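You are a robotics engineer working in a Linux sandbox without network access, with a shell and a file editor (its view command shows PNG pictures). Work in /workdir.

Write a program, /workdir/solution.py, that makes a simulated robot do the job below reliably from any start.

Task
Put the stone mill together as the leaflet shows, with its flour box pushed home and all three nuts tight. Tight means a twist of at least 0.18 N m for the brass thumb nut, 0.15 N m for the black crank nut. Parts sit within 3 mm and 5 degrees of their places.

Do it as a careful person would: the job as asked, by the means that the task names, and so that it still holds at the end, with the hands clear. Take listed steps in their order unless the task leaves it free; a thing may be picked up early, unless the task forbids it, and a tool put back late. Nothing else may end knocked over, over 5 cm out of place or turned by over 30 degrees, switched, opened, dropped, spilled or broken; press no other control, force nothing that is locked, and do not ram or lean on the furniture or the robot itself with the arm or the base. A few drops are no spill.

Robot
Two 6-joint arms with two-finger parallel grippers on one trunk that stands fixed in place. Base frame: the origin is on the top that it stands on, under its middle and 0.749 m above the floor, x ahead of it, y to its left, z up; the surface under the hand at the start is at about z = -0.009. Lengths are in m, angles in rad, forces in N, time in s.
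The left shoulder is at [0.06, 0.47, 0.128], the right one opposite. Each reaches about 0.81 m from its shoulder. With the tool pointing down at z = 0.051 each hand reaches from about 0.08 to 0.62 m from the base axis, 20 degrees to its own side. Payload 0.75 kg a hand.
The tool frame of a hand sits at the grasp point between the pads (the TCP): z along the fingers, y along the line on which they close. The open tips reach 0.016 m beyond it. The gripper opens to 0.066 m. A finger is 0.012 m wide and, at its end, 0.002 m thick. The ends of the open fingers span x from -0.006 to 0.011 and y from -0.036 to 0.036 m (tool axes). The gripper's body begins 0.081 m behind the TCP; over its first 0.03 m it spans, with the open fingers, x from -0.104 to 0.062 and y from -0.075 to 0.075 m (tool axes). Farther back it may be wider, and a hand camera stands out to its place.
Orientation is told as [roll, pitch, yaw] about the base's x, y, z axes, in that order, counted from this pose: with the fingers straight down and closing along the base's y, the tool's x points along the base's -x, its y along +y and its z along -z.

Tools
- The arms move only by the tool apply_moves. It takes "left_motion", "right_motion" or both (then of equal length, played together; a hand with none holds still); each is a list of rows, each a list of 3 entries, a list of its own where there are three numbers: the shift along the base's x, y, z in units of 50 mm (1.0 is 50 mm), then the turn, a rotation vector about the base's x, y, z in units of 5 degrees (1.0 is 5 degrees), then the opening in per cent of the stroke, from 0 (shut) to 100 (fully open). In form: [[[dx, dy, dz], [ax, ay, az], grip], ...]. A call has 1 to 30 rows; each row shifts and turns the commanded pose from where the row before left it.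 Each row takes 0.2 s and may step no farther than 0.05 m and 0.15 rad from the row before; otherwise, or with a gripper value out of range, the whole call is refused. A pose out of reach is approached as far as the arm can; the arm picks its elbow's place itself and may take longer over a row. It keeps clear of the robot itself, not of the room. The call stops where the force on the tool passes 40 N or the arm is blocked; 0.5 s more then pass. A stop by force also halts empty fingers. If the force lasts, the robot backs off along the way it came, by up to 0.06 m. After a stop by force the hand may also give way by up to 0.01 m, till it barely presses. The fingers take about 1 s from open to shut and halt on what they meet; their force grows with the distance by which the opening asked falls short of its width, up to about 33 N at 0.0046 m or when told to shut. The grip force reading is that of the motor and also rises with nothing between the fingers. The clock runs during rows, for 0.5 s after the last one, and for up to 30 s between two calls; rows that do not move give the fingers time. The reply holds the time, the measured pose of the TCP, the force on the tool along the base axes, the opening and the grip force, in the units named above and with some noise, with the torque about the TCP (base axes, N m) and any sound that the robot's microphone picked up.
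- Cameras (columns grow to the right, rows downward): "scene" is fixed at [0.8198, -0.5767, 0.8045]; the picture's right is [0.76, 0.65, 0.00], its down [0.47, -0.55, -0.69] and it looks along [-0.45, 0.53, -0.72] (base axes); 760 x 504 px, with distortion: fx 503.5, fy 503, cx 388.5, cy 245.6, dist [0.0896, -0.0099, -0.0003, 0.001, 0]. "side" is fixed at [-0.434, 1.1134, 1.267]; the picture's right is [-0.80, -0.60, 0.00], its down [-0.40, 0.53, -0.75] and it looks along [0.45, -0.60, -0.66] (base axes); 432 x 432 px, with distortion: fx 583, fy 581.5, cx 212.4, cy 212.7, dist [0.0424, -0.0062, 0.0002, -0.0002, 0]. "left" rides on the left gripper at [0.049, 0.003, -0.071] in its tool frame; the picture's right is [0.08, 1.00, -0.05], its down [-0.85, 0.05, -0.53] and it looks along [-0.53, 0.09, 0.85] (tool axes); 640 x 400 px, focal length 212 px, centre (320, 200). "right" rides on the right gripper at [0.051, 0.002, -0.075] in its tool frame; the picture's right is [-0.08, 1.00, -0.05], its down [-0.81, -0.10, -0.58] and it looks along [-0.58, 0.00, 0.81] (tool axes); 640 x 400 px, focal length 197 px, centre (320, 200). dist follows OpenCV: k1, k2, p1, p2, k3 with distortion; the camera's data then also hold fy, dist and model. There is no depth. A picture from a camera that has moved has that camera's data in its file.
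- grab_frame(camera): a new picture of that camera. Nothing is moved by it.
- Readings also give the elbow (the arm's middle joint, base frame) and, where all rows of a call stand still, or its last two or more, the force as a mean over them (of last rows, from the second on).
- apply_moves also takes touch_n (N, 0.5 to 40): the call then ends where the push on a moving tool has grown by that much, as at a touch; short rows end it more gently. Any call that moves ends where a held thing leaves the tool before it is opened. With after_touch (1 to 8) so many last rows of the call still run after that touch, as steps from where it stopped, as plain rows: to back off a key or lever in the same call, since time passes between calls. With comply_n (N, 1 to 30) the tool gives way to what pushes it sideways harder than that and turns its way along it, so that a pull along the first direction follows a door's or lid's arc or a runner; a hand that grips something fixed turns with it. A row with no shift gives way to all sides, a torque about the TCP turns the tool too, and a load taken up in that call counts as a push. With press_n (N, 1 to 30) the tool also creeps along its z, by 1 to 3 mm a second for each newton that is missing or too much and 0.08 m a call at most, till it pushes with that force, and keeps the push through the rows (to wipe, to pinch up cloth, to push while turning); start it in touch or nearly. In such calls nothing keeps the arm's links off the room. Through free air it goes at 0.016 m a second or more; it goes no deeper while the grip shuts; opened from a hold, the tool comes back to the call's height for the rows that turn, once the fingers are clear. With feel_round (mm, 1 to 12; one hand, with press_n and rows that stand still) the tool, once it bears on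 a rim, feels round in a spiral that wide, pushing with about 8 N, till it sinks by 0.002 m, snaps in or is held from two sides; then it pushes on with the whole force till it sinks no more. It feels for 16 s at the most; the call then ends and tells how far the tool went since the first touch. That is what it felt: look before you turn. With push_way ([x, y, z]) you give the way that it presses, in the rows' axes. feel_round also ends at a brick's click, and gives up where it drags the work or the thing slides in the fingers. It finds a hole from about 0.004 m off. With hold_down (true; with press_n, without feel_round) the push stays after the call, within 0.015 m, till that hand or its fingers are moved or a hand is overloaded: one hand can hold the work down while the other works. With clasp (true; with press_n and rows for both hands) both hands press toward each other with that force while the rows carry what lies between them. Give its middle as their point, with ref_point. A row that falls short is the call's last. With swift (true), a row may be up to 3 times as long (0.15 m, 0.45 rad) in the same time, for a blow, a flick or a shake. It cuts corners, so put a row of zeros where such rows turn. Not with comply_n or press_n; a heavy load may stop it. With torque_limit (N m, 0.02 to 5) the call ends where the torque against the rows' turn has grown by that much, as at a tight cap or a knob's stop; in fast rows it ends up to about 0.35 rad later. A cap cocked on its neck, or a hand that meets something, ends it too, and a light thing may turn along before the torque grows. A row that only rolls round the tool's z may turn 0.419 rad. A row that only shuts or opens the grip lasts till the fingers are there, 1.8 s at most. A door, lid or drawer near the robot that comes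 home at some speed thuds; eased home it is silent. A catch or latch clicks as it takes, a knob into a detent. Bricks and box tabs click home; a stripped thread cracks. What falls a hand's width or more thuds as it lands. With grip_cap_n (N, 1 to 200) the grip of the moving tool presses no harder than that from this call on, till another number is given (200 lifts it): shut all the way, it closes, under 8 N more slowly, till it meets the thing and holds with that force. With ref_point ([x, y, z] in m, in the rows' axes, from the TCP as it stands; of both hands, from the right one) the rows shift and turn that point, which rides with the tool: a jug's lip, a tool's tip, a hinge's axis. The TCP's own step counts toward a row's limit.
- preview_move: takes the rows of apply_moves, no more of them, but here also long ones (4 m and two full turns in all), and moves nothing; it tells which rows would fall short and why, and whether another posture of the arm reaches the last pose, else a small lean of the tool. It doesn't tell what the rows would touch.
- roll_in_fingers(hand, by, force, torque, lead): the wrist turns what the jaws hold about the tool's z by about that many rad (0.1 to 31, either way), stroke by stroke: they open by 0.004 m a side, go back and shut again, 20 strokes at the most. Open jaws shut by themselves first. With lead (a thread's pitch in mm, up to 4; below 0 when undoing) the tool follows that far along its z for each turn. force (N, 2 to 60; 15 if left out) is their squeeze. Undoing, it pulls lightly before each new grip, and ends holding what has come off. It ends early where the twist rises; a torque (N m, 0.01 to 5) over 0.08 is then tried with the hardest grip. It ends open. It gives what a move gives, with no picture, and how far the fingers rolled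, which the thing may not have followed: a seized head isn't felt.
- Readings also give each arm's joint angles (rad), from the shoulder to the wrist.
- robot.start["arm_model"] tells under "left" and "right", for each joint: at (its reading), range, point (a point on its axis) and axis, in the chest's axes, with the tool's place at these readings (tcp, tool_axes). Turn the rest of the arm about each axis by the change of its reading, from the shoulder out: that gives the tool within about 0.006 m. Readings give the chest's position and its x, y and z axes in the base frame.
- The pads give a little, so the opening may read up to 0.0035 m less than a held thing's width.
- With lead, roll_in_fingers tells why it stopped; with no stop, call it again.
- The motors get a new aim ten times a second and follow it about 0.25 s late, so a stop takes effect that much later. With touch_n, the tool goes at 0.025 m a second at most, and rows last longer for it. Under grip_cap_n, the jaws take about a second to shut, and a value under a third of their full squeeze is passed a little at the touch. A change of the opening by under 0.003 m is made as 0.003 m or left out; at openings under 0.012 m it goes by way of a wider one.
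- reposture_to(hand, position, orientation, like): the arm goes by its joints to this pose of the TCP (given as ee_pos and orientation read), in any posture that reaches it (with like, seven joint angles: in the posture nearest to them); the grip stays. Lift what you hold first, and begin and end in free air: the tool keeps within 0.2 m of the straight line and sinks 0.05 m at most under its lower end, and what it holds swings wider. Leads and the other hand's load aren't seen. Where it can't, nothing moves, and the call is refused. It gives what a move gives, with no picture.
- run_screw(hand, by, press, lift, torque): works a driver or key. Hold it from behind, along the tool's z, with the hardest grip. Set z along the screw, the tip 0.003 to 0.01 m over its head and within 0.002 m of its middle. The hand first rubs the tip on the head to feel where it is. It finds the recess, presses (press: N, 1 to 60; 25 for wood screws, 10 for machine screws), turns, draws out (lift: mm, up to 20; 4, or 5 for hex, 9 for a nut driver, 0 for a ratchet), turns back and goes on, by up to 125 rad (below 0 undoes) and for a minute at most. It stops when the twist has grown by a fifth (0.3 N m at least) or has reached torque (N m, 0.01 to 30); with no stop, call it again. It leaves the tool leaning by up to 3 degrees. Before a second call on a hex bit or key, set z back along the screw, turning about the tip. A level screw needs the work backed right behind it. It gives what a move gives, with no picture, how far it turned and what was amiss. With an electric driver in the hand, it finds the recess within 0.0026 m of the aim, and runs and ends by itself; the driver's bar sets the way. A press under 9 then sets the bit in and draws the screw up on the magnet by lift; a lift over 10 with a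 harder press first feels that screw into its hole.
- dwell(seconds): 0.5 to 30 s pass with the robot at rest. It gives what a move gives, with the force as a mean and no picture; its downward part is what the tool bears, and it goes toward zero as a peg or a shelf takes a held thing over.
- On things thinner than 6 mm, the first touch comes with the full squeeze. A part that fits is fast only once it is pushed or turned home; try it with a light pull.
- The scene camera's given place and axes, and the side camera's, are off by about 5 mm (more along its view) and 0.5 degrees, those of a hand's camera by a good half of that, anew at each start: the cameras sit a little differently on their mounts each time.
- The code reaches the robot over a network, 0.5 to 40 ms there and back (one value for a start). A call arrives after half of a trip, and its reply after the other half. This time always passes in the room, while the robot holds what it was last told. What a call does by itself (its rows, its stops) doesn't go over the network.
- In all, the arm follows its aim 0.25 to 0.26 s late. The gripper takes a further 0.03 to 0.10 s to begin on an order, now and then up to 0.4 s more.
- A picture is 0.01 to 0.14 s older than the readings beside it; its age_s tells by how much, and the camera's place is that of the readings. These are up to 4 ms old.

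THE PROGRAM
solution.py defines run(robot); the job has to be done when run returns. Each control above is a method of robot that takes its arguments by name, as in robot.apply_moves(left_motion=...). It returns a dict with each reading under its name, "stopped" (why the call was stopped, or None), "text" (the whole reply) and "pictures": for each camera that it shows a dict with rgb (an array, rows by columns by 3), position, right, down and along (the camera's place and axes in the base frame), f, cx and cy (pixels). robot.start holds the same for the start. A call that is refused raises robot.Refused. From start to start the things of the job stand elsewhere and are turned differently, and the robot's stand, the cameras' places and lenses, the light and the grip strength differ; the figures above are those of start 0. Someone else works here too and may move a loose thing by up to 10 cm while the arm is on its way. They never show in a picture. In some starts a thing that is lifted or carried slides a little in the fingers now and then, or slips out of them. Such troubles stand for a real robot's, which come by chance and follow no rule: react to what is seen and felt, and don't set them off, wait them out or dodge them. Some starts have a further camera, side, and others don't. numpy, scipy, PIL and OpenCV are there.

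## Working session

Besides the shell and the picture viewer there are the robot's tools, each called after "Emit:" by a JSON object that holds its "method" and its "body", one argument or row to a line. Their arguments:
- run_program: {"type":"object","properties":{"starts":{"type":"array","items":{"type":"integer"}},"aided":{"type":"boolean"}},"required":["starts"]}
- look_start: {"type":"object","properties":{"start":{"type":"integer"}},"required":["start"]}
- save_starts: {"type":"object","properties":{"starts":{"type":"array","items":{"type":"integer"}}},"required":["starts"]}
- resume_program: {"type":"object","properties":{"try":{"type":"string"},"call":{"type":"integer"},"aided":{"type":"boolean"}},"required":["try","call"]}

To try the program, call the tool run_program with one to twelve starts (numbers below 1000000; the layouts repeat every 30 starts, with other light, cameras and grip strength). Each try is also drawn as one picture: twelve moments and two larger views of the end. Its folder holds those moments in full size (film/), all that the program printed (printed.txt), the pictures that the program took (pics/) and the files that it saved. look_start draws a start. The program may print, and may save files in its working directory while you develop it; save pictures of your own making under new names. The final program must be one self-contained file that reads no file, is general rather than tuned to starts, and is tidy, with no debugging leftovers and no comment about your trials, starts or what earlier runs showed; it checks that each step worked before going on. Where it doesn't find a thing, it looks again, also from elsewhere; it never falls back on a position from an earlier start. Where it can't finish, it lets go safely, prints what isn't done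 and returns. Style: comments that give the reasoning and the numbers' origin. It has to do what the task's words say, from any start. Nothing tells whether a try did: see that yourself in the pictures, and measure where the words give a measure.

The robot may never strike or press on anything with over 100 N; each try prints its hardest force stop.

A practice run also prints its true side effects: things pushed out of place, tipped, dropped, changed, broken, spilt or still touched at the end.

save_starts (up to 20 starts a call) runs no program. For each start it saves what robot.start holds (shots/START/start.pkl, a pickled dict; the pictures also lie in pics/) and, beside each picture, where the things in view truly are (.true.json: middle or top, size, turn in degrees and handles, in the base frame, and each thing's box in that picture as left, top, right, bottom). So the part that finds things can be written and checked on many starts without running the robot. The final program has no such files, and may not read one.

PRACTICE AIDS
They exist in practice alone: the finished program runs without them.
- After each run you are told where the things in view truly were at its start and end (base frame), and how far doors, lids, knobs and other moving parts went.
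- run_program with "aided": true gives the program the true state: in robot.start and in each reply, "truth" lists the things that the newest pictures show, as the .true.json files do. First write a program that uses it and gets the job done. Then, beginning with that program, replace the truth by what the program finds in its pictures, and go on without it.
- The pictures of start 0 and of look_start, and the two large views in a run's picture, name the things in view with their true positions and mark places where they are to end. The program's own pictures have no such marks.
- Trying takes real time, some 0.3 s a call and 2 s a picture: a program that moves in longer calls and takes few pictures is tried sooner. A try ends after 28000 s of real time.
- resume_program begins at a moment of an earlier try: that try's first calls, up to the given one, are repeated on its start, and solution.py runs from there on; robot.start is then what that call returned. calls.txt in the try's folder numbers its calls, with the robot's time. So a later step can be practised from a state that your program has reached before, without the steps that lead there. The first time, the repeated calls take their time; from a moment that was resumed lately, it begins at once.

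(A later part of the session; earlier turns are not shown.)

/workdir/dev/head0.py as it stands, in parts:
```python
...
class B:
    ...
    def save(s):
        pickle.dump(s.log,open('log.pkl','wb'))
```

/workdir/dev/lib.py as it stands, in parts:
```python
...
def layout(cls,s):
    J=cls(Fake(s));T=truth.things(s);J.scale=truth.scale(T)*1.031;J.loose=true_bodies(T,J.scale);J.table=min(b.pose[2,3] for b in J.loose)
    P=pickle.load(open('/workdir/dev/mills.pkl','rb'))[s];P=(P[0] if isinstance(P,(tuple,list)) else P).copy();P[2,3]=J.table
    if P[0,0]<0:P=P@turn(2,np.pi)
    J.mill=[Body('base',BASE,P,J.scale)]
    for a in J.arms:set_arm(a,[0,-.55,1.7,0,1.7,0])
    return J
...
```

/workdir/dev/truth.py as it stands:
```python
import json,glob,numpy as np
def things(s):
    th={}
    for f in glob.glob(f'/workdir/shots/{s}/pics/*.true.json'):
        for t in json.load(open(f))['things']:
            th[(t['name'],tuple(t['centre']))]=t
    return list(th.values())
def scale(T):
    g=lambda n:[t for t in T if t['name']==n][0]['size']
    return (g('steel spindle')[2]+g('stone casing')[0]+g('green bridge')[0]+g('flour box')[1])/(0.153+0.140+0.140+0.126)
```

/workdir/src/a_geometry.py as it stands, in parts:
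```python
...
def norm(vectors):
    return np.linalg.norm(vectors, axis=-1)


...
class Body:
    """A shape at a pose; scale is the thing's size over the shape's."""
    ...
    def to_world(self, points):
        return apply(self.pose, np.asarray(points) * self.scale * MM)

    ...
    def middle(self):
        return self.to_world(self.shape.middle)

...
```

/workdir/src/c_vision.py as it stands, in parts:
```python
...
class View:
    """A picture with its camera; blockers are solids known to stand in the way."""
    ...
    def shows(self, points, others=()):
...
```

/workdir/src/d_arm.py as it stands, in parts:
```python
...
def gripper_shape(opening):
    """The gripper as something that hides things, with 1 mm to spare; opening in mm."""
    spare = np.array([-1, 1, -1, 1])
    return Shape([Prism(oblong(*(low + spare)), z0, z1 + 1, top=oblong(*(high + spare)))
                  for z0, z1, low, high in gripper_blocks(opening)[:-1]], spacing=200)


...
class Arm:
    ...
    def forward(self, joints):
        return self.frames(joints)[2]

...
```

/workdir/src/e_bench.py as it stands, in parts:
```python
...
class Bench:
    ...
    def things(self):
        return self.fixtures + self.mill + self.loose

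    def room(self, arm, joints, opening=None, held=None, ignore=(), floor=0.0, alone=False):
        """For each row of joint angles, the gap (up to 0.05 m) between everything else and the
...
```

```bash
cd /workdir && cat src/j_fit.py src/k_nuts.py dev/hooks.py dev/x_two.py dev/build.sh dev/ed.py
```

```text
# ======================================================================================
# Fitting the parts that are lowered into place
# ======================================================================================

class Fitter(Hands):
    def fitted(self, name):
        return next((body for body in self.mill if body.name == name), None)

    def over_seat(self, seat, goal, height):
        """The part's pose with its foot at a height (mm) in the mill. Till the bridge is on the
        studs, the spindle leans in its bush, and what goes over it has to follow."""
        pose = shift(z=(height - seat.place[2]) * self.scale * MM) @ goal
        spindle = self.fitted("spindle")
        if seat.gates[0] > STUD_TIP and (seat.name != "bridge" or height > STUD_TIP + 6):
            pose[:2, 3] = spindle.to_world([0, 0, min(height, seat.gates[0]) - FOOT])[:2]
        if seat.name in ("runner", "crank"):
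            pose = pose @ turn(2, wrap(heading(spindle.pose) - heading(pose), np.pi / 2))
        return pose

    def height(self, arm):
        """Of the held part's foot, in the mill's mm."""
        return self.mill[0].to_shape((arm.pose @ arm.held.pose)[:3, 3])[2]

    def ease_down(self, arm, seat, goal, end):
        """Lower the held part to a height; False if it sticks for good. The fits have about
        0.5 mm of play, the arm errs by as much and the hold gives way at about 8 N. So the part
        goes down wriggling, in steps that press with 5 N at most where it catches on a gate;
        there it is lifted clear and comes down a little aside."""
        def tool(height):
            return shift(*aside) @ self.over_seat(seat, goal, height) @ inverse(arm.held.pose)

        aside, catches = np.zeros(2), 0
        twist = {"bed": 1, "runner": 2, "crank": 2, "casing": 0.4, "bridge": 0.4}.get(seat.name, 0)
        while catches < 10:
            before = self.height(arm)
            ahead = [before - gate - 3 for gate in [*seat.gates, end] if gate < before + 4]
            step = np.clip(min(ahead, default=0), 4, 12)
            arm.wriggle(tool(max(before - step, end - 3)), arm.held.pose[:3, 3],
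                        0.001 if step < 5 else 0.0006, twist * (1 + catches / 3) * DEG,
                        12 if step < 5 else 6)
            height = self.height(arm)
            if height < end + (2.5 if before - height < 1 else 0.5):
                self.sight(arm)
                if self.height(arm) < end + 3:
                    return True
            elif before - height < 1:
                catches += 1
                aside = 0.0004 * catches ** 0.5 * np.array([np.cos(2.4 * catches), np.sin(2.4 * catches)])
                arm.move(tool(height + 4), 0.02, touching=True)
                self.sight(arm)
            elif step > 5:
                aside = np.zeros(2)
        return False

    def inspect(self, arm, point, count=2):
        """Close pictures of a point on the mill, from well apart."""
        joints, distance, dip, bearing, _ = self.lookouts(arm, point, (0.13, 0.15, 0.18),
                                                          (20, 35, 50), range(-90, 91, 30), 10)
        views, costs = [], 15 * distance + np.abs(dip - 0.6)
        for _ in range(count):
            chosen = self.go_to_best(arm, joints, costs + 0.3 * norm(joints - arm.joints))
            costs = costs + 2 * np.cos(bearing - bearing[chosen]) ** 2
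            views.append(self.look(arm))
            self.anchor(views[-1])
        return views

    def measure_spindle(self, views):
        spindle = self.fitted("spindle")
        others = [body for body in self.things() if body is not spindle]
        fits = [fit_pose(views, [spindle.at(spindle.pose @ turn(2, yaw * DEG))],
                         [0.0002, 0.0002, 0.001, 0.03, 0.03, 0.1], others, (6, 4, 2.5, 1.5, 0.8))
                for yaw in (0, -15, 15, -30, 30, 45)]
        best = max(fits, key=lambda fit: fit.support + 0.02 * (fit is fits[0]))
        spindle.pose = best.pose
        return fits

    def put_on(self, seat, plan, end):
        def tool(height):
            return self.over_seat(seat, plan.goal, height) @ inverse(arm.held.pose)

        arm = plan.arm
        self.travel(arm, arm.solve(shift(z=HOVER) @ tool(self.top_gate(seat))))
        self.sight(arm)
        arm.move(tool(seat.gates[0] + 12), 0.05)
        self.sight(arm)
        arm.move(tool(seat.gates[0] + 4), 0.03)
        return self.ease_down(arm, seat, plan.goal, end)

    def top_gate(self, seat):
        """The height of the highest thing that the part has to get over."""
        threaded = self.fitted("spindle") and not any(seat.place[:2])
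        return FOOT + 148.4 if threaded else seat.gates[0]


# ======================================================================================
# Running the nuts down
# ======================================================================================

class Screwer(Fitter):
    def arc(self, arm, nut, hold, opening):
        """The cost and the tool poses of the best stroke that turns a nut clockwise."""
        tools = nut.pose @ turn(2, np.arange(0, -720, -7.5) * DEG) @ hold
        costs = self.effort(arm, tools, opening, 0.01, nut)
        jerks = np.abs(np.diff(arm.solve(tools), axis=0)).max(1) > 0.4
        best = np.inf, tools[:0]
        for first, count in itertools.product(range(48), range(6, 42)):
            run = slice(first, first + count)
            cost = costs[run].max() + 40 / count
            if cost < best[0] and not jerks[run][:-1].any():
                best = cost, tools[run]
        return best

    def best_stroke(self, nut):
        (point, width, *_), = HOLDS[nut.name]
        holds = (shift(*np.multiply(point, self.scale * MM))
                 @ turn(1, np.pi + np.radians(range(-70, 71, 10))) @ shift(*-PAD))
        return min(((*self.arc(arm, nut, hold, width * self.scale * MM + DROP_SPARE), arm)
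                    for arm in self.arms for hold in holds), key=lambda stroke: stroke[0])


# ---------------------------------------------------------------- dev only
import pickle, sys, time, traceback
np.set_printoptions(precision=2, suppress=True, linewidth=220)
class Tap:
    def __init__(s, robot, n=0):
        s.r = robot; s.start = robot.start; s.Refused = robot.Refused; s.n = n; s.t = 0; s.truth = {}; s.last = []
        s.f = open('out.log', 'w'); s.views = []; s.moves = []; s.take(robot.start); s.texts = open('texts.log', 'w')
    def take(s, r):
        s.t = r.get('t', s.t)
        if r.get('truth') and r.get('pictures'):
            s.last = r['truth']
            for t in r['truth']:
                s.truth[(t['name'], tuple(t['centre']))] = t
    def __getattr__(s, k):
        def call(**kw):
            s.n += 1
            try: r = getattr(s.r, k)(**kw)
            except s.Refused as e: log('   REFUSED', k, e); raise
            s.take(r)
            L = [l for l in r.get('text', '').split('\n') if l and not l.startswith(('left_', 'right_', 'chest', 't:', 'left joints', 'right joints'))]
            if k != 'grab_frame': print(s.n, k, {a: (len(b) if a.endswith('motion') else b) for a, b in kw.items()}, L, file=s.texts)
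            if r.get('stopped'): log('   STOP', k, r['stopped'])
            for l in L:
                if 'out of reach' in l: log('   REACH', l[-90:])
                if 'sound' in l.lower() or 'heard' in l.lower(): log('   SOUND', l)
            return r
        return call
TAP = None
def log(*a):
    if TAP is None: print(*a)
    else: print('[%d %.0fs]' % (TAP.n, TAP.t), *a, file=TAP.f, flush=True)
def wrap_method(cls, name):
    def deco(fn):
        old = getattr(cls, name)
        setattr(cls, name, lambda self, *a, **k: fn(old, self, *a, **k))
    return deco
def brief(b): return None if b is None else (b.name, b.pose.copy(), b.scale)
@wrap_method(Bench, 'look')
def _(old, self, arm):
    v = old(self, arm); v.n = TAP.n
    TAP.views.append(dict(n=TAP.n, side=arm.side, pose=v.pose.copy(), tool=arm.pose, told=arm.told, told_pose=arm.told_pose, opening=arm.opening, mount=arm.mount, other=(self.other(arm).joints, self.other(arm).opening),
                          mill=[brief(b) for b in self.mill], loose=[brief(b) for b in self.loose], held={a.side: brief(a.held) for a in self.arms}, truth=TAP.last, scale=self.scale))
    return v
@wrap_method(Arm, 'follow')
def _(old, self, path, *a, **k):
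    q0, l0 = self.joints, self.lead.copy()
    r = old(self, path, *a, **k)
    TAP.moves.append(dict(n=TAP.n, side=self.side, q0=q0, l0=l0, path=np.array(path), q1=self.joints, l1=self.lead.copy(), k=k, ok=r, held=self.held and self.held.name, F=self.reply[self.side + '_wrist_force'], T=self.reply[self.side + '_ft_torque'], w=self.opening, g=self.reply[self.side + '_finger_force']))
    return r
def dev_run(robot, fn, n=0):
    global TAP
    TAP = Tap(robot, n); t = time.process_time()
    try: fn(TAP)
    except Exception:
        log(traceback.format_exc()); print('CRASH', traceback.format_exc()[-300:])
    log('cpu', time.process_time() - t)
    pickle.dump((TAP.views, TAP.moves), open('log.pkl', 'wb')); TAP.texts.close()
def overlay(view,bodies,others=(),k=3,crop=None,rot=True,pad=12,size=None):
    P=[view.project(view.edges(b,[*others,*[o for o in bodies if o is not b]])[0]) for b in bodies]
    if crop=='auto':
        A=np.vstack(P)
        if len(A)==0: A=np.array([[0,0],view.size])
        c=(A.min(0)+A.max(0))/2;h=min((A.max(0)-A.min(0)).max()/2+pad,199)
        c=np.clip(c,h,view.size-h);crop=(int(c[0]-h),int(c[1]-h),int(c[0]-h)+int(2*h),int(c[1]-h)+int(2*h))
    if crop is None: crop=(0,0,*view.size)
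    im=view.picture['rgb'].astype(np.float32)[crop[1]:crop[3],crop[0]:crop[2]]
    if size: k=size/max(im.shape[:2])
    im=cv2.resize(im,None,fx=k,fy=k,interpolation=cv2.INTER_CUBIC).clip(0,255)
    im=(255*(im/255)**0.8).astype(np.uint8)
    for i,p in enumerate(P):
        for u in (p-crop[:2]+0.5)*k-0.5: cv2.circle(im,(int(round(u[0]*8)),int(round(u[1]*8))),6,[(0,255,0),(255,0,255),(0,255,255),(255,255,0)][i%4],-1,cv2.LINE_AA,3)
    return np.ascontiguousarray(im[::-1,::-1]) if rot and view.size[0]==640 else im
TN={'flour box':'box','brass bush':'bush','grey bed stone':'bed','steel spindle':'spindle','beige runner stone':'runner','stone casing':'casing','wooden hopper':'hopper','black pillar':'pillar','green bridge':'bridge','orange crank':'crank','brass thumb nut':'thumb nut','black crank nut':'crank nut','spindle block':'block'}
def true_bodies(T,sc):
    out=[]
    for t in T:
        P=shift(*t['centre'][:2],t['foot_top_z'][0])@turn(2,t['yaw']*DEG)
        if t['name']=='leaflet': out.append(Body('leaflet',LEAFLET,P,t['size'][0]/.420))
        elif t['name'] in TN:
            n=TN[t['name']];S=SHAPES[n]
            if n in('casing','bridge','box','bed'):P=P@turn(2,np.pi/2)
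            out.append(Body(n,S,P@shift(*(-S.middle[:2]*sc*MM)),sc))
    return out

import os
from PIL import Image
def note(view, bodies, tag='', others=()):
    if TAP is None: return
    os.makedirs('ov', exist_ok=True)
    Image.fromarray(overlay(view, bodies, others, crop='auto', size=480, pad=25)).save('ov/%04d%s.jpg' % (getattr(view, 'n', TAP.n), tag), quality=90)
def mm(step): return np.r_[step[:3] * 1000, step[3:] / DEG].round(1)
def true_now(name): return [(t['centre'], t['yaw'], t['tilt'], t['foot_top_z']) for t in TAP.last if TN.get(t['name']) == name]
class Pk(pickle.Pickler):
    def persistent_id(s, o):
        if o is TAP: return 'tap'
        if isinstance(o, type) and globals().get(o.__name__) is o: return o.__name__
        if isinstance(o, Shape):
            for k, v in {**globals(), **SHAPES}.items():
                if v is o: return k
class Up(pickle.Unpickler):
    def persistent_load(s, k): return TAP if k == 'tap' else {**globals(), **SHAPES}[k]
def save_state(J, tag):
    with open('state_%d.pkl' % TAP.n, 'wb') as f: Pk(f).dump(J.__dict__)
    log('STATE', tag)
def load_state(cls, path):
    J = cls.__new__(cls); J.__dict__.update(Up(open(path, 'rb')).load()); TAP.n = int(path.split('_')[-1][:-4])
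    for a in J.arms: a.read(TAP.start)
    return J
@wrap_method(Hands, 'spot')
def _(old, self, part, views, reach):
    P = part.pose
    try: f = old(self, part, views, reach); log('  spot', part.name, 'sup %.2f n %d' % (f.support, f.count), mm(step_between(P, part.pose)), 'z %.1f' % ((part.pose[2, 3] - self.table) * 1000)); return f
    finally: note(views[-1], [part], 'spot')
@wrap_method(Hands, 'check_hold')
def _(old, self, arm, view):
    P = arm.held.pose; f = old(self, arm, view); log('  hold', 'sup %.2f n %d' % (f.support, f.count), mm(step_between(P, arm.held.pose)), 'w %.1f' % (arm.opening * 1000))
    note(view, [arm.held.at(view.pose @ inverse(arm.mount) @ arm.held.pose)] + (self.mill if norm(arm.pose[:2, 3] - self.mill[0].pose[:2, 3]) < .1 else []), 'hold'); return f
@wrap_method(MillFinder, 'anchor')
def _(old, self, view, *a):
    P = view.pose @ shift(z=.09); c = old(self, view, *a); getattr(self, 'quiet', 0) or log('  anchor', None if c is None else mm(step_between(P, c @ P))); return c
@wrap_method(Arm, 'settle')
def _(old, self, goal, *a, **k):
    n = TAP.n; old(self, goal, *a, **k); log('  settle', TAP.n - n, mm(step_between(goal, self.pose)))
def in_mill(J, P): return np.r_[J.mill[0].to_shape(P[:3, 3]), step_between(np.eye(4), inverse(J.mill[0].pose @ turn(2, heading(inverse(J.mill[0].pose) @ P))) @ P)[3:5] / DEG, heading(inverse(J.mill[0].pose) @ P) / DEG].round(1)
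def true_in_mill(J, name):
    return [(J.mill[0].to_shape(np.r_[c[:2], z[0]]).round(1).tolist(), round(y - heading(J.mill[0].pose) / DEG), t) for c, y, t, z in true_now(name) if norm(c[:2] - J.mill[0].pose[:2, 3]) < .12]
TRACE = []
def traced(old, self, goal, *a, **k):
    r = old(self, goal, *a, **k)
    if TRACE and self.held:
        log('    ' + old.__name__[0] + ' z %.1f' % in_mill(TRACE[0], goal @ self.held.pose)[2], 'err', mm(step_between(goal @ self.held.pose, self.pose @ self.held.pose)), 'F', np.array(self.reply[self.side + '_wrist_force']).round())
    return r
wrap_method(Arm, 'move')(traced); wrap_method(Arm, 'wriggle')(traced)
@wrap_method(Fitter, 'put_on')
def _(old, self, seat, plan, *r):
    TRACE.append(self)
    try: return old(self, seat, plan, *r)
    finally:
        TRACE.clear(); a = plan.arm
        if a.held: log('  put', in_mill(self, a.pose @ a.held.pose), true_in_mill(self, seat.name))
@wrap_method(Fitter, 'measure_spindle')
def _(old, self, views):
    r = old(self, views); log('  spindle', in_mill(self, self.fitted('spindle').pose), ' '.join('%.2f/%d' % (f.support, in_mill(self, f.pose)[5]) for f in r), true_in_mill(self, 'spindle')); return r
def begin(cls, tap):
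    J = cls(tap)
    for arm in J.arms: J.park(arm)
    bases = J.find_base(J.fixed_views())
    J.loose = true_bodies(list(tap.truth.values()), bases[0].scale)
    J.unseen.append(Body('clutter', Shape([Prism(oblong(150, 900, -330, 330), 0, 150)], spacing=500), np.eye(4)))
    J.quiet = 1; views = J.calibrate(bases[0]); b = J.mill[0]; J.unseen = []; J.quiet = 0
    T = list(tap.truth.values()); J.loose = true_bodies(T, J.scale)
    log('mill', b.pose[:3, 3] * 1000, 'yaw %.1f scale %.4f' % (heading(b.pose) / DEG, b.scale), len(views), 'true table', min(t['foot_top_z'][0] for t in T), [t['size'][2] / .1484 for t in T if 'steel' in t['name']], len(J.loose))
    for p in J.loose: p.pose[2, 3] = J.table + (4 * MM * J.scale if p.name == 'spindle' else 0)
    save_state(J, 'calibrated'); return J
def tq(arm): T = np.array(arm.reply[arm.side + '_ft_torque']); return '%.2f/%.2f/%d' % (-T @ arm.told_pose[:3, 2], T[2], arm.reply[arm.side + '_wrist_force'][2])
def strokes(J, nut, arm, T, n, cap):
    w = HOLDS[nut.name][0][1] * J.scale * MM
    arm.set_opening(w + DROP_SPARE); J.travel(arm, arm.solve(shift(z=.02) @ T[0])); J.sight(arm); dz = 0
    for k in range(n):
        t = [z for z, y, t in true_in_mill(J, nut.name) if norm(z[:2] - J.mill[0].to_shape(nut.pose[:3, 3])[:2]) < 10]
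        if t: dz = (t[0][2] - 1.3 - J.mill[0].to_shape(nut.pose[:3, 3])[2]) * MM * J.scale
        P = shift(z=dz) @ T
        arm.settle(P[0], .001); arm.set_opening(0, grip_cap_n=cap); o = [tq(arm), 'g%.0f' % arm.reply[arm.side + '_finger_force']]
        for i in range(1, len(P), 10): arm.trace(P[i:i + 10], touching=True); o.append(tq(arm))
        arm.set_opening(w + DROP_SPARE, grip_cap_n=200); v = J.look(arm); note(v, [nut.at(shift(z=dz) @ nut.pose)], 'nut'); log('STROKE', cap, *o, true_in_mill(J, nut.name))
        arm.trace(P[::-1])
    arm.move(shift(z=.03) @ arm.pose)
def main(tap):
    J = load_state(Screwer, '/workdir/runs/018_start2/state_486.pkl')
    for k, seat in enumerate(SEATS[10:]):
        rise = (J.top_gate(seat) - seat.place[2]) * MM * J.scale + HOVER
        G = alike(seat.name, J.in_mill(seat.place, seat.yaw))
        plan, part = min([(J.plan(b, G, rise), b) for b in J.loose if b.name == seat.name], key=lambda p: p[0].cost)
        if plan.cost > 6:
            plan = J.plan_by_table(part, G, rise); arm = plan.arm; J.take(part, plan)
            J.travel(arm, arm.solve(shift(z=.04) @ plan.goal @ inverse(arm.held.pose))); J.check_hold(arm, J.look(arm))
            for h in (.008, -.002): arm.move(shift(z=h) @ plan.goal @ inverse(arm.held.pose), .03, touching=h < 0)
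            part = J.let_go(arm, plan.width, .05); J.loose.append(part); plan = J.plan(part, G, rise)
        arm = plan.arm; log('=====', seat.name, plan.cost, arm.side, lean(plan.grasp) / DEG)
        J.take(part, plan); isnut = 'nut' in seat.name
        log(J.put_on(seat, plan, seat.gates[0] - 3 if isnut else seat.place[2]))
        p = J.let_go(arm, plan.width, 0.04); J.mill.append(p); p.pose = J.over_seat(seat, plan.goal, in_mill(J, p.pose)[2])
        V = J.inspect(arm, J.mill[-1].middle)
        f = fit_pose(V, [p], [.002] * 3 + [.03] * 3, J.mill[:-1]); log('DONE', seat.name, '%.2f' % f.support, in_mill(J, f.pose), true_in_mill(J, seat.name))
        for v in V: note(v, [p], 'done', J.mill[:-1])
        if k == 1: J.measure_spindle(J.inspect(arm, J.in_mill((0, 0, 190))[:3, 3]))
        save_state(J, seat.name)
        if isnut:
            c, T, a = J.best_stroke(p)
            if k == 1: T = J.arc(a, p, shift(z=.01) @ turn(1, np.pi + 30 * DEG * np.sign(-turn(1, np.pi + .5)[2, 0])) @ shift(*-PAD), .035)[1]
            J.park(J.other(a)); log('arc', len(T), a.side)
            strokes(J, p, a, T, [9, 18, 8][min(k, 2)], 12)
            if k < 2:
                for cap in (18, 25, 200): strokes(J, p, a, T[:11], 1, cap)
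def run(robot): dev_run(robot, main)
#!/bin/bash
# build.sh [dev file]: without argument the final program
cd /workdir
if [ -z "$1" ]; then cat src/*.py > solution.py; else cat src/*.py dev/hooks.py "$@" > solution.py; fi
python -c "import solution"
def sub(f,a,b):
    f='/workdir/'+f;s=open(f).read(); assert s.count(a)==1,(f,a,s.count(a)); open(f,'w').write(s.replace(a,b))
def between(f,a,b,new):
    f='/workdir/'+f;s=open(f).read(); assert s.count(a)==1,(f,a,s.count(a)); i=s.index(a); j=s.index(b,i+1) if b else len(s); open(f,'w').write(s[:i]+new+s[j:])
```

```bash
cd /workdir && cat dev/lib.py dev/plantest.py dev/stroketest.py dev/mock.py dev/mont.py
```

```text
import glob,sys,pickle,time
sys.path.insert(0,'/workdir/dev')
for _f in sorted(glob.glob('/workdir/src/*.py')): exec(compile(open(_f).read(),_f,'exec'))
from mont import mont
import truth
np.set_printoptions(precision=2,suppress=True,linewidth=220)
def overlay(view,bodies,others=(),k=3,crop=None,rot=True,pad=12,size=None):
    P=[view.project(view.edges(b,[*others,*[o for o in bodies if o is not b]])[0]) for b in bodies]
    if crop=='auto':
        A=np.vstack(P)
        if len(A)==0: A=np.array([[0,0],view.size])
        c=(A.min(0)+A.max(0))/2;h=min((A.max(0)-A.min(0)).max()/2+pad,199)
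        c=np.clip(c,h,view.size-h);crop=(int(c[0]-h),int(c[1]-h),int(c[0]-h)+int(2*h),int(c[1]-h)+int(2*h))
    if crop is None: crop=(0,0,*view.size)
    im=view.picture['rgb'].astype(np.float32)[crop[1]:crop[3],crop[0]:crop[2]]
    if size: k=size/max(im.shape[:2])
    im=cv2.resize(im,None,fx=k,fy=k,interpolation=cv2.INTER_CUBIC).clip(0,255)
    im=(255*(im/255)**0.8).astype(np.uint8)
    for i,p in enumerate(P):
        for u in (p-crop[:2]+0.5)*k-0.5: cv2.circle(im,(int(round(u[0]*8)),int(round(u[1]*8))),6,[(0,255,0),(255,0,255),(0,255,255),(255,255,0)][i%4],-1,cv2.LINE_AA,3)
    return np.ascontiguousarray(im[::-1,::-1]) if rot and view.size[0]==640 else im
from scipy.spatial import cKDTree
R0=np.diag([-1.,1,-1])
def rpose(r,h): return make_pose(Rotation.from_euler('xyz',r[h+'_orientation']).as_matrix()@R0,r[h+'_ee_pos'])
def coarse(v,b,reach=40,rolls=(-4,-2,0,2,4),zooms=(0.94,0.97,1,1.03,1.06)):
    best=(-1,b.pose)
    ax=unit(b.middle-v.eye)
    for r in rolls:
        for z in zooms:
            P=shift(*v.eye)@nudged(np.eye(4),np.r_[(z-1)*(b.middle-v.eye),ax*r*DEG])@shift(*-v.eye)@b.pose
            for re in (reach,8):
                pts,al=v.edges(b.at(P),gap=5)
                if len(pts)<8: s=-1;break
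                S=v.shift_scores(pts,al,re);j,i=np.unravel_index(S.argmax(),S.shape);s=S.max()
                c=pts.mean(0);a=unit(c-v.eye);a2=v.rays(v.project(c)+[i-re,j-re])
                P=shift(*v.eye)@nudged(np.eye(4),np.r_[0,0,0,np.cross(a,a2)])@shift(*-v.eye)@P
            if s>best[0]: best=(s,P)
    return best
def fitdims(fn,D,free,obs,spreads=(3,2,1.5,1,1),sig=3.0,verbose=True):
    """obs: list of dict(views,pose,prior,leeway,scale); fn(D)->Shape"""
    D=dict(D)
    for sp in spreads:
        S=fn(D);pert=[]
        feat=lambda P,T:np.c_[P,3*unit(T)]
        for k in free:
            S2=fn({**D,k:D[k]+0.02});pert.append((S2,cKDTree(feat(S2.points,S2.tangents))))
        fn(D)
        n=len(free);H=np.eye(n)/sig**2;g=np.zeros(n);sup=[];keep=[]
        for o in obs:
            b=Body('x',S,o['pose'],o.get('scale',1))
            f=fit_pose(o['views'],[b],o['leeway'],spreads=(sp,),prior=o['prior'],others=o.get('others',()));o['pose']=f.pose;b=b.at(f.pose);sup.append(f.support);o['fit']=f
            J=[];W=[];Rr=[]
            for v in o['views']:
                P,A=v.edges(b,o.get('others',()))
                if len(P)<3: continue
                m,w,sl=match_edges(v,P,A,sp);Pl=b.to_shape(P);Al=A@b.pose[:3,:3]
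                cols=[]
                for S2,T in pert:
                    i=T.query(feat(Pl,Al))[1];d=S2.points[i]-Pl;t2=unit(S2.tangents[i]);d-=t2*np.sum(d*t2,1)[:,None]
                    d[norm(d)>0.06]=0
                    cols.append(np.sum(sl*(d@b.pose[:3,:3].T*b.scale*MM),1)/0.02)
                J.append(np.c_[np.array(cols).T,sl,np.cross(P-b.pose[:3,3],sl)]);W.append(w);Rr.append(m)
            if not J: continue
            J=np.vstack(J);W=np.concatenate(W)/2.25;Rr=np.concatenate(Rr)
            A=(J.T*W)@J;bb=(J.T*W)@Rr;K=np.diag(1/np.maximum(o['leeway'],1e-6)**2)
            A[n:,n:]+=K;bb[n:]+=K@step_between(o['pose'],o['prior'])
            X=np.linalg.solve(A[n:,n:],np.c_[A[n:,:n],bb[n:]]);H+=A[:n,:n]-A[:n,n:]@X[:,:n];g+=bb[:n]-A[:n,n:]@X[:,n];keep.append((o,X))
        dx=np.linalg.solve(H,g)
        for o,X in keep:o['pose']=nudged(o['pose'],X[:,n]-X[:,:n]@dx)
        for k,x in zip(free,dx):D[k]=float(D[k]+x)
    if verbose:
        print('support',np.round(np.mean(sup),3),np.round(np.min(sup),3))
        print(', '.join(f'{k}={D[k]:.2f}({s:.2f})' for k,s in zip(free,np.sqrt(np.diag(np.linalg.inv(H))))))
    return D
def fingers0(w=66,m=1.5):
    P=[]
    for s in(-1,1):
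        yy=lambda a,b:sorted((s*a,s*b))
        P.append(Prism(oblong(-30-m,24+m,*yy(w/2+7.4-m,w/2+37+m)),-64,16+m,top=oblong(-2.2-m,7.6+m,*yy(w/2-m,w/2+1.5+m))))
    return Shape(P,[],50)
def tips0(w=66):
    P=[]
    for s in(-1,1):
        yy=lambda a,b:sorted((s*a,s*b))
        P.append(Prism(oblong(-19.9,17.75,*yy(w/2+4.74,w/2+24.4)),-35,16,top=oblong(-2.23,7.61,*yy(w/2,w/2+1.53))))
    S=Shape(P,[],0.5);k=S.points[:,2]>-20
    for a in('points','tangents','face_a','face_b','crease'):setattr(S,a,getattr(S,a)[k])
    S.crease[:]=False
    return S
def mount0(pic,r,h):
    v=View(pic);v.pose=inverse(rpose(r,h))@v.pose
    b=Body('f',tips0(r[h+'_grip_width']*1000),np.eye(4));P,A=v.edges(b);Sx=v.shift_scores(P,A,25);j,i=np.unravel_index(cv2.blur(Sx,(5,5)).argmax(),Sx.shape)
    c=np.array([0,0,0.005]);a2=v.rays(v.project(c)+[i-25,j-25]);t=v.eye+a2*norm(c-v.eye)-c
    f=fit_pose([v],[b.at(shift(*t))],[.003]*3+[.005]*3,spreads=(8,6,4,3,2,1),prior=np.eye(4))
    return inverse(f.pose)@v.pose,v.pose,f.support
import json
from PIL import Image
def load_pic(run,n,cam):
    calls=[int(l.split()[0]) for l in open(f'{run}/calls.txt') if 'grab' in l]
    fs=sorted([x for x in glob.glob(f'{run}/pics/*.png') if '/000_' not in x],key=lambda x:int(x.split('/')[-1].split('_')[0]))
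    f=fs[calls.index(n)-len(calls)];assert cam in f.split('/')[-1],(f,cam)
    p=json.load(open(f[:-3]+'json'));p['rgb']=np.array(Image.open(f).convert('RGB'));return p
class Fake:
    def __init__(s,n): s.start=pickle.load(open(f'/workdir/shots/{n%30}/start.pkl','rb'))
def set_arm(a,q,w=0.066):
    a.told=np.array(q,float);a.told_pose=a.forward(a.told);a.opening=w
TN={'flour box':'box','brass bush':'bush','grey bed stone':'bed','steel spindle':'spindle','beige runner stone':'runner','stone casing':'casing','wooden hopper':'hopper','black pillar':'pillar','green bridge':'bridge','orange crank':'crank','brass thumb nut':'thumb nut','black crank nut':'crank nut','spindle block':'block'}
def true_bodies(T,sc):
    out=[]
    for t in T:
        P=shift(*t['centre'][:2],t['foot_top_z'][0])@turn(2,t['yaw']*DEG)
        if t['name']=='leaflet': out.append(Body('leaflet',LEAFLET,P,t['size'][0]/.420))
        elif t['name'] in TN:
            n=TN[t['name']];S=SHAPES[n]
            if n in('casing','bridge','box','bed'):P=P@turn(2,np.pi/2)
            out.append(Body(n,S,P@shift(*(-S.middle[:2]*sc*MM)),sc))
    return out
def layout(cls,s):
    J=cls(Fake(s));T=truth.things(s);J.scale=truth.scale(T)*1.031;J.loose=true_bodies(T,J.scale);J.table=min(b.pose[2,3] for b in J.loose)
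    P=pickle.load(open('/workdir/dev/mills.pkl','rb'))[s];P=(P[0] if isinstance(P,(tuple,list)) else P).copy();P[2,3]=J.table
    if P[0,0]<0:P=P@turn(2,np.pi)
    J.mill=[Body('base',BASE,P,J.scale)]
    for a in J.arms:set_arm(a,[0,-.55,1.7,0,1.7,0])
    return J
ALL={**SHAPES,'base':BASE,'leaflet':LEAFLET}
def body(b): return Body(b[0],ALL[b[0]],b[1],b[2])
def logged_view(r,v): return View(load_pic(r,v['n'],v['side']),v['pose'],[Body('g',gripper_shape(round(v['opening']*1000)),v['tool'])])
from lib import *
for s in map(int,sys.argv[1:]):
    J=layout(Fitter,s);t=time.time();o=[]
    for seat in SEATS:
        C=[b for b in J.loose if b.name==seat.name]
        P=J.in_mill(seat.place,seat.yaw)
        if seat.name=='box': J.loose0=J.loose; J.loose=[b for b in J.loose if b.name=='box' or J.lane().distance(b.to_world(b.shape.points)).min()>0]
        if C:
            part=C[0];G=alike(seat.name,P@shift(-.06) if seat.name=='box' else P);rise=(J.top_gate(seat)-seat.place[2] if seat.gates else 10)*MM*J.scale+HOVER
            p=J.plan(part,G,rise);r=''
            if p.cost>6:
                p2=J.plan_by_table(part,G,rise)
                if p2.cost<p.cost: p=J.plan(part,G,rise,p2.goal);r='R%.0f'%p2.cost
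            o.append('%s %s%s%.1f/%d'%(seat.name[:3],r,p.arm.side[0],p.cost,lean(p.grasp@turn(0,np.pi))/DEG*np.sign(p.grasp[2,0])) if p.arm else seat.name+' NONE')
            if seat.name=='box': J.loose=J.loose0
            J.loose.remove(part);o[-1]+=' w%.0f'%(p.width*1000) if seat.name=='casing' and p.arm else ''
        J.mill.append(Body(seat.name,SHAPES[seat.name],P,J.scale))
    print(s,'%.0fs'%(time.time()-t),' | '.join(o),flush=True)
from lib import *
for s in range(30):
    J=layout(Screwer,s);J.loose=[b for b in J.loose if b.name in('leaflet','block')];o=[]
    for seat in SEATS:
        b=Body(seat.name,SHAPES[seat.name],J.in_mill(seat.place,seat.yaw),J.scale)
        if 'nut' in seat.name:
            c,T,a=J.best_stroke(b);o.append('%s %.1f arc %d tilt %d'%(a.side[0],c,7.5*(len(T)-1),np.sign(T[0,2,0])*(180-lean(T[0])/DEG)) if len(T) else 'NONE')
        J.mill.append(b)
    print(s,J.mill[0].pose[:2,3],' | '.join(o))
# kinematic stand-in for the robot, for smoke tests of motion code
from lib import *
class Mock:
    class Refused(Exception): pass
    def __init__(s,n):
        s.start=Fake(n).start;s.r=dict(s.start);s.P={h:rpose(s.start,h) for h in('left','right')};s.calls=0;s.rows=0
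        s.sh={h:np.add(s.start['chest position'],s.start['arm_model'][h]['point'][1]) for h in s.P}
    def reply(s):
        for h,P in s.P.items():
            m=1 if h=='right' else -1;q=unchain(shift(*-s.sh[h])@P)*[m,1,1,m,1,m]
            s.r.update({h+'_ee_pos':list(P[:3,3]),h+'_orientation':list(Rotation.from_matrix(P[:3,:3]*[-1,1,-1]).as_euler('xyz')),h+'_joint angles':list(np.insert(q,2,0))})
        s.calls+=1;return dict(s.r,stopped=None,text='')
    def apply_moves(s,**k):
        for h in s.P:
            for d,a,g in k.get(h+'_motion',[]): s.P[h]=nudged(s.P[h],np.r_[np.multiply(d,.05),np.multiply(a,5*DEG)]);s.r[h+'_grip_width']=g*.00066;s.rows+=1
        return s.reply()
    def reposture_to(s,**k): return s.reply()
    def grab_frame(s,camera): return s.reply()
if __name__=='__main__':
    R=Mock(2);J=Hands(R)
    for a in J.arms: J.park(a);print(a.joints,R.calls,R.rows);a.settle(shift(z=-.05)@a.pose);a.set_opening(.02)
import sys
from PIL import Image,ImageDraw
def mont(files,out,cols=3,scale=1,rot=False,crop=None):
    ims=[Image.open(f).convert('RGB') if isinstance(f,str) else Image.fromarray(f) for f in files]
    if crop: ims=[i.crop(crop) for i in ims]
    if rot: ims=[i.rotate(180) for i in ims]
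    ims=[i.resize((int(i.width*scale),int(i.height*scale)),Image.LANCZOS) for i in ims]
    w=max(i.width for i in ims);h=max(i.height for i in ims)
    W=Image.new('RGB',(w*cols,h*((len(ims)+cols-1)//cols)))
    d=ImageDraw.Draw(W)
    for k,i in enumerate(ims):
        W.paste(i,((k%cols)*w,(k//cols)*h))
        d.text(((k%cols)*w+3,(k//cols)*h+3),files[k].split('/')[-1] if isinstance(files[k],str) else str(k),fill=(0,255,255))
    W.save(out)
if __name__=='__main__':
    import argparse
    a=argparse.ArgumentParser();a.add_argument('files',nargs='+');a.add_argument('-o',default='/workdir/view/a.png');a.add_argument('-c',type=int,default=3);a.add_argument('-s',type=float,default=1);a.add_argument('-r',action='store_true');a.add_argument('-k',type=int,nargs=4)
    a=a.parse_args();mont(a.files,a.o,a.c,a.s,a.r,a.k)
```

View /workdir/start0/pics/000_scene.png

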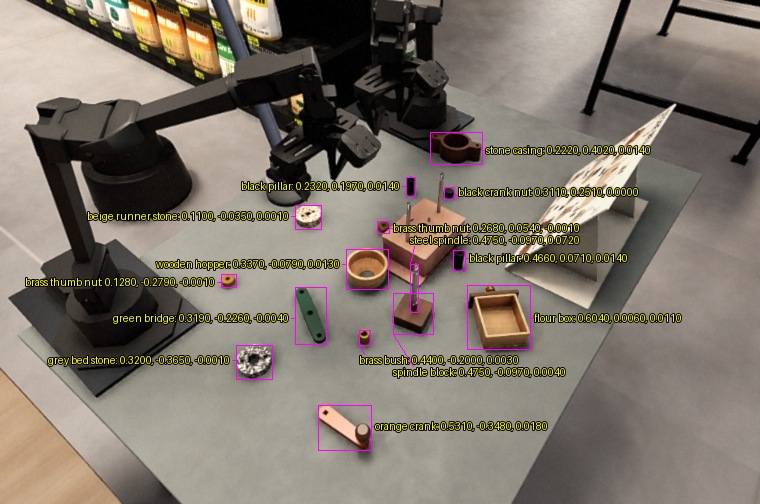

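```bash
cd /workdir && ls runs | tail -30; ls runs/021_start2; tail -40 runs/021_start2/out.log | cut -c1-220; cat dev/truth.py
```

```text
003_start2
004_start2
005_start0
006_start0
006_start4
006_start7
007_start0
009_start0
010_start6
011_start12
011_start4
011_start6
012_start2
012_start9
013_start2
013_start9
014_start9
015_start9
016_start9
017_start9
018_start15
018_start2
018_start5
018_start9
019_start9
020_start9
021_start2
calls.txt
film
film.png
log.pkl
out.log
ov
pics
printed.txt
solution.py
state_1026.pkl
state_516.pkl
state_746.pkl
state_997.pkl
texts.log
[1003 1706s]   spot crank nut sup 0.77 n 144 [-0.1  0.1  0.1  0.  -0.   0.2] z 0.9
[1004 1706s]   settle 1 [-0.2  0.5 -0.   0.1 -0.1 -0.3]
[1005 1708s]   settle 1 [ 0.2  0.9 -0.3  0.3  0.3  0.2]
[1006 1708s]   settle 1 [-0.1 -0.6  0.4  0.2  0.1  0.2]
[1009 1711s]   hold sup 0.77 n 108 [-0.4  0.   0.8  0.2 -0.4 -0.1] w 23.2
[1012 1717s]   anchor [-0.3 -0.7 -1.3  0.3 -0.1  0.3]
[1012 1717s]   hold sup 0.62 n 107 [-0.  -0.   0.4 -0.   0.6 -0. ] w 23.2
[1013 1719s]     m z 216.9 err [ 0.5  0.2 -1.1 -0.2  0.1 -0.2] F [12. 16.  7.]
[1014 1719s]   anchor [-0.1 -0.4  0.3  0.1  0.   0.1]
[1014 1719s]   hold sup 0.64 n 107 [-0.1 -0.   0.2  0.  -0.1 -0. ] w 23.2
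[1015 1720s]     m z 208.9 err [-0.  -0.1 -0.   0.3  0.1 -0. ] F [13. 16.  7.]
[1016 1723s]     w z 204.9 err [ 0.6 -1.9 -0.2 -0.3 -0.1  0.1] F [-0. -0.  2.]
[1017 1726s]     w z 200.6 err [-0.  -0.1 -0.   0.1  0.1  0.1] F [4. 4. 9.]
[1018 1726s]   anchor [-0.3 -0.1  0.2  0.1 -0.1  0.3]
[1018 1726s]   hold sup 0.59 n 109 [ 0.1  0.  -0.1  0.  -0.3 -0. ] w 23.2
[1018 1726s]   put [ -1.2  -0.9 200.9  -0.5  -0.1 150.4] [([2.0, 0.8, 203.5], 150, 0)]
[1018 1726s] True
[1023 1735s]   anchor [-2.1  0.4 -2.8  0.1 -0.7 -0.9]
[1026 1742s]   anchor [-0.5 -0.8  1.3  0.1 -0.4 -0.3]
[1026 1742s] DONE crank nut 0.46 [ -0.4  -3.2 201.9  -1.4  -2.8 149.9] [([3.0, -0.2, 203.5], 150, 1)]
[1026 1742s] STATE crank nut
[1026 1742s] arc 39 right
[1031 1753s]   anchor [-0.5 -0.7 -0.7  0.1 -0.1 -0.7]
[1032 1754s]   settle 1 [-0.   0.1  0.5  0.2 -0.1 -0.1]
[1039 1767s] STROKE 12 0.02/0.02/3 g10 0.04/0.04/-1 0.05/0.04/0 0.08/0.08/7 0.07/0.07/3 [([2.0, -0.2, 203.5], -133, 1)]
[1042 1776s]   settle 1 [ 0.2 -0.5  1.4  0.2  0.   0.2]
[1049 1789s] STROKE 12 -0.02/-0.01/-3 g10 0.07/0.06/0 0.09/0.09/1 0.05/0.04/8 0.07/0.06/7 [([2.0, 0.8, 202.4], -51, 0)]
[1052 1799s]   settle 1 [-0.   0.5  1.   0.  -0.2 -0.1]
[1059 1812s] STROKE 12 -0.02/-0.02/1 g10 0.05/0.06/-4 0.06/0.06/-4 0.05/0.04/9 0.06/0.06/8 [([2.0, 0.8, 201.4], 24, 0)]
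[1062 1821s]   settle 1 [-0.  -0.   0.4  0.1 -0.   0.2]
[1069 1834s] STROKE 12 0.03/0.02/4 g10 0.06/0.07/-4 0.07/0.06/-4 0.05/0.04/6 0.05/0.06/6 [([3.0, 1.8, 201.4], 106, 1)]
[1072 1844s]   settle 1 [ 0.9 -0.1  0.6  0.1  0.1  0.1]
[1079 1856s] STROKE 12 0.03/0.03/3 g10 0.07/0.07/0 0.07/0.06/0 0.05/0.05/6 0.05/0.04/7 [([4.1, 1.8, 200.4], -177, 0)]
[1082 1866s]   settle 1 [-0.2  0.1 -0.1 -0.  -0.1  0.1]
[1089 1879s] STROKE 12 0.06/0.06/5 g10 0.05/0.05/-10 0.06/0.05/1 0.05/0.05/2 0.06/0.07/-1 [([3.0, -0.2, 200.4], -102, 1)]
[1093 1889s]   settle 2 [-0.4 -0.1  1.3  0.  -0.2  0. ]
[1100 1902s] STROKE 12 0.03/0.03/6 g9 0.05/0.05/-9 0.03/0.03/-8 0.05/0.05/8 0.03/0.02/7 [([2.0, 1.9, 199.3], -25, 0)]
[1105 1914s]   settle 3 [ 0.2  0.1  0.2  0.1  0.1 -0. ]
[1112 1926s] STROKE 12 -0.04/-0.03/0 g9 0.05/0.05/-6 0.05/0.06/-10 0.07/0.06/7 0.07/0.07/6 [([4.0, -0.2, 199.3], 54, 1)]
[1115 1936s] cpu 48.377692384
import json,glob,numpy as np
def things(s):
    th={}
    for f in glob.glob(f'/workdir/shots/{s}/pics/*.true.json'):
        for t in json.load(open(f))['things']:
            th[(t['name'],tuple(t['centre']))]=t
    return list(th.values())
def scale(T):
    g=lambda n:[t for t in T if t['name']==n][0]['size']
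    return (g('steel spindle')[2]+g('stone casing')[0]+g('green bridge')[0]+g('flour box')[1])/(0.153+0.140+0.140+0.126)
```

```bash
cd /workdir/dev && cat > cover.py <<'E'
from lib import *
im=np.full((900,640,3),255,np.uint8)
px=lambda p:(int(150+p[0]*600),int(450-p[1]*600))
worst=[]
pat=[(a,-.55,1.9,0,1.9,0) for a in (1.7,1.0,0.2,-0.7)]+[(a,0.1,1.5,0,1.7,0) for a in (-0.2,0.35,0.9,1.35)]
for s in range(30):
    J=layout(Bench,s);V=[]
    for a in J.arms:
        for q in pat:
            q=np.array(q)*[a.mirror,1,1,1,1,1];T=a.forward(q)
            if s==0: print(a.side,q,T[:3,3],(T@a.mount)[:3,3],J.room(a,q))
            if J.room(a,q)[0]>.03: V.append(View(J.robot.start['pictures'][a.side],T@a.mount,[Body('g',gripper_shape(66),T)]))
            else: print('no room',s,a.side,q)
    for b in J.loose:
        if b.name=='leaflet':
            cv2.polylines(im,[np.array([px(p) for p in b.to_world(b.shape.corners[:4])])],True,(200,200,255));continue
        d=sorted([norm(v.eye-b.middle) for v in V if v.shows(b.middle[None],[o for o in J.things() if o is not b and o.name!='spindle'])[0]])+[9,9,9]
        worst.append((d[1],d[0],s,b.name,b.middle[:2]))
        cv2.circle(im,px(b.middle),3,(0,0,0) if d[1]<.4 else (255,0,0),-1)
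    cv2.circle(im,px(J.mill[0].middle),3,(0,200,0),-1)
for a in J.arms: cv2.circle(im,px(a.shoulder),42,(0,0,255))
for w in sorted(worst,key=lambda w:-w[0])[:12]: print(w)
print(np.percentile([w[1] for w in worst],[10,50,90,99]),np.percentile([w[0] for w in worst],[10,50,90,99]))
Image.fromarray(im).save('../view/a.png')
E
python cover.py
```

```text
left [-1.7  -0.55  1.9   0.    1.9   0.  ] [0.04 0.31 0.28] [0.05 0.35 0.36] [0.05]
left [-1.   -0.55  1.9   0.    1.9   0.  ] [0.15 0.33 0.28] [0.13 0.37 0.36] [0.05]
left [-0.2  -0.55  1.9   0.    1.9   0.  ] [0.22 0.44 0.28] [0.18 0.45 0.36] [0.05]
left [ 0.7  -0.55  1.9   0.    1.9   0.  ] [0.19 0.58 0.28] [0.15 0.55 0.36] [0.05]
left [0.2 0.1 1.5 0.  1.7 0. ] [0.41 0.54 0.21] [0.37 0.54 0.29] [0.05]
left [-0.35  0.1   1.5   0.    1.7   0.  ] [0.4  0.35 0.21] [0.36 0.36 0.29] [0.05]
left [-0.9  0.1  1.5  0.   1.7  0. ] [0.28 0.19 0.21] [0.26 0.22 0.29] [0.05]
left [-1.35  0.1   1.5   0.    1.7   0.  ] [0.14 0.12 0.21] [0.13 0.16 0.29] [0.05]
right [ 1.7  -0.55  1.9   0.    1.9   0.  ] [ 0.04 -0.31  0.28] [ 0.04 -0.35  0.36] [0.05]
right [ 1.   -0.55  1.9   0.    1.9   0.  ] [ 0.15 -0.33  0.28] [ 0.12 -0.37  0.36] [0.05]
right [ 0.2  -0.55  1.9   0.    1.9   0.  ] [ 0.22 -0.44  0.28] [ 0.18 -0.44  0.36] [0.05]
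right [-0.7  -0.55  1.9   0.    1.9   0.  ] [ 0.19 -0.58  0.28] [ 0.16 -0.55  0.36] [0.05]
right [-0.2  0.1  1.5  0.   1.7  0. ] [ 0.41 -0.54  0.21] [ 0.37 -0.53  0.3 ] [0.05]
right [0.35 0.1  1.5  0.   1.7  0.  ] [ 0.4  -0.35  0.21] [ 0.36 -0.36  0.3 ] [0.05]
right [0.9 0.1 1.5 0.  1.7 0. ] [ 0.28 -0.19  0.21] [ 0.26 -0.22  0.3 ] [0.05]
right [1.35 0.1  1.5  0.   1.7  0.  ] [ 0.14 -0.12  0.21] [ 0.13 -0.16  0.3 ] [0.05]
(9, np.float64(0.37638662267271367), 0, 'pillar', array([0.47, 0.07]))
(9, np.float64(0.517410696602709), 6, 'pillar', array([0.49, 0.11]))
(9, np.float64(0.7287513254966356), 15, 'spindle', array([ 0.59, -0.11]))
(9, 9, 26, 'pillar', array([0.48, 0.12]))
(np.float64(0.6408689534425372), np.float64(0.4437027585422997), 24, 'runner', array([ 0.47, -0.04]))
(np.float64(0.6157727672658144), np.float64(0.47363852139258233), 20, 'bush', array([0.66, 0.14]))
(np.float64(0.6040066558277835), np.float64(0.5338476130754403), 16, 'pillar', array([0.56, 0.12]))
(np.float64(0.6029946629507829), np.float64(0.40969853989919053), 3, 'bush', array([0.49, 0.03]))
(np.float64(0.6008253795050181), np.float64(0.43262606465156567), 7, 'thumb nut', array([ 0.62, -0.17]))
(np.float64(0.5933288130580227), np.float64(0.4290634963707745), 5, 'crank', array([ 0.62, -0.16]))
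(np.float64(0.5775440177397526), np.float64(0.43686481587511894), 28, 'thumb nut', array([ 0.62, -0.16]))
(np.float64(0.5767947649867434), np.float64(0.48511239736806794), 13, 'bed', array([ 0.65, -0.1 ]))
[0.29 0.32 0.42 0.52] [0.31 0.36 0.49 0.63]
```

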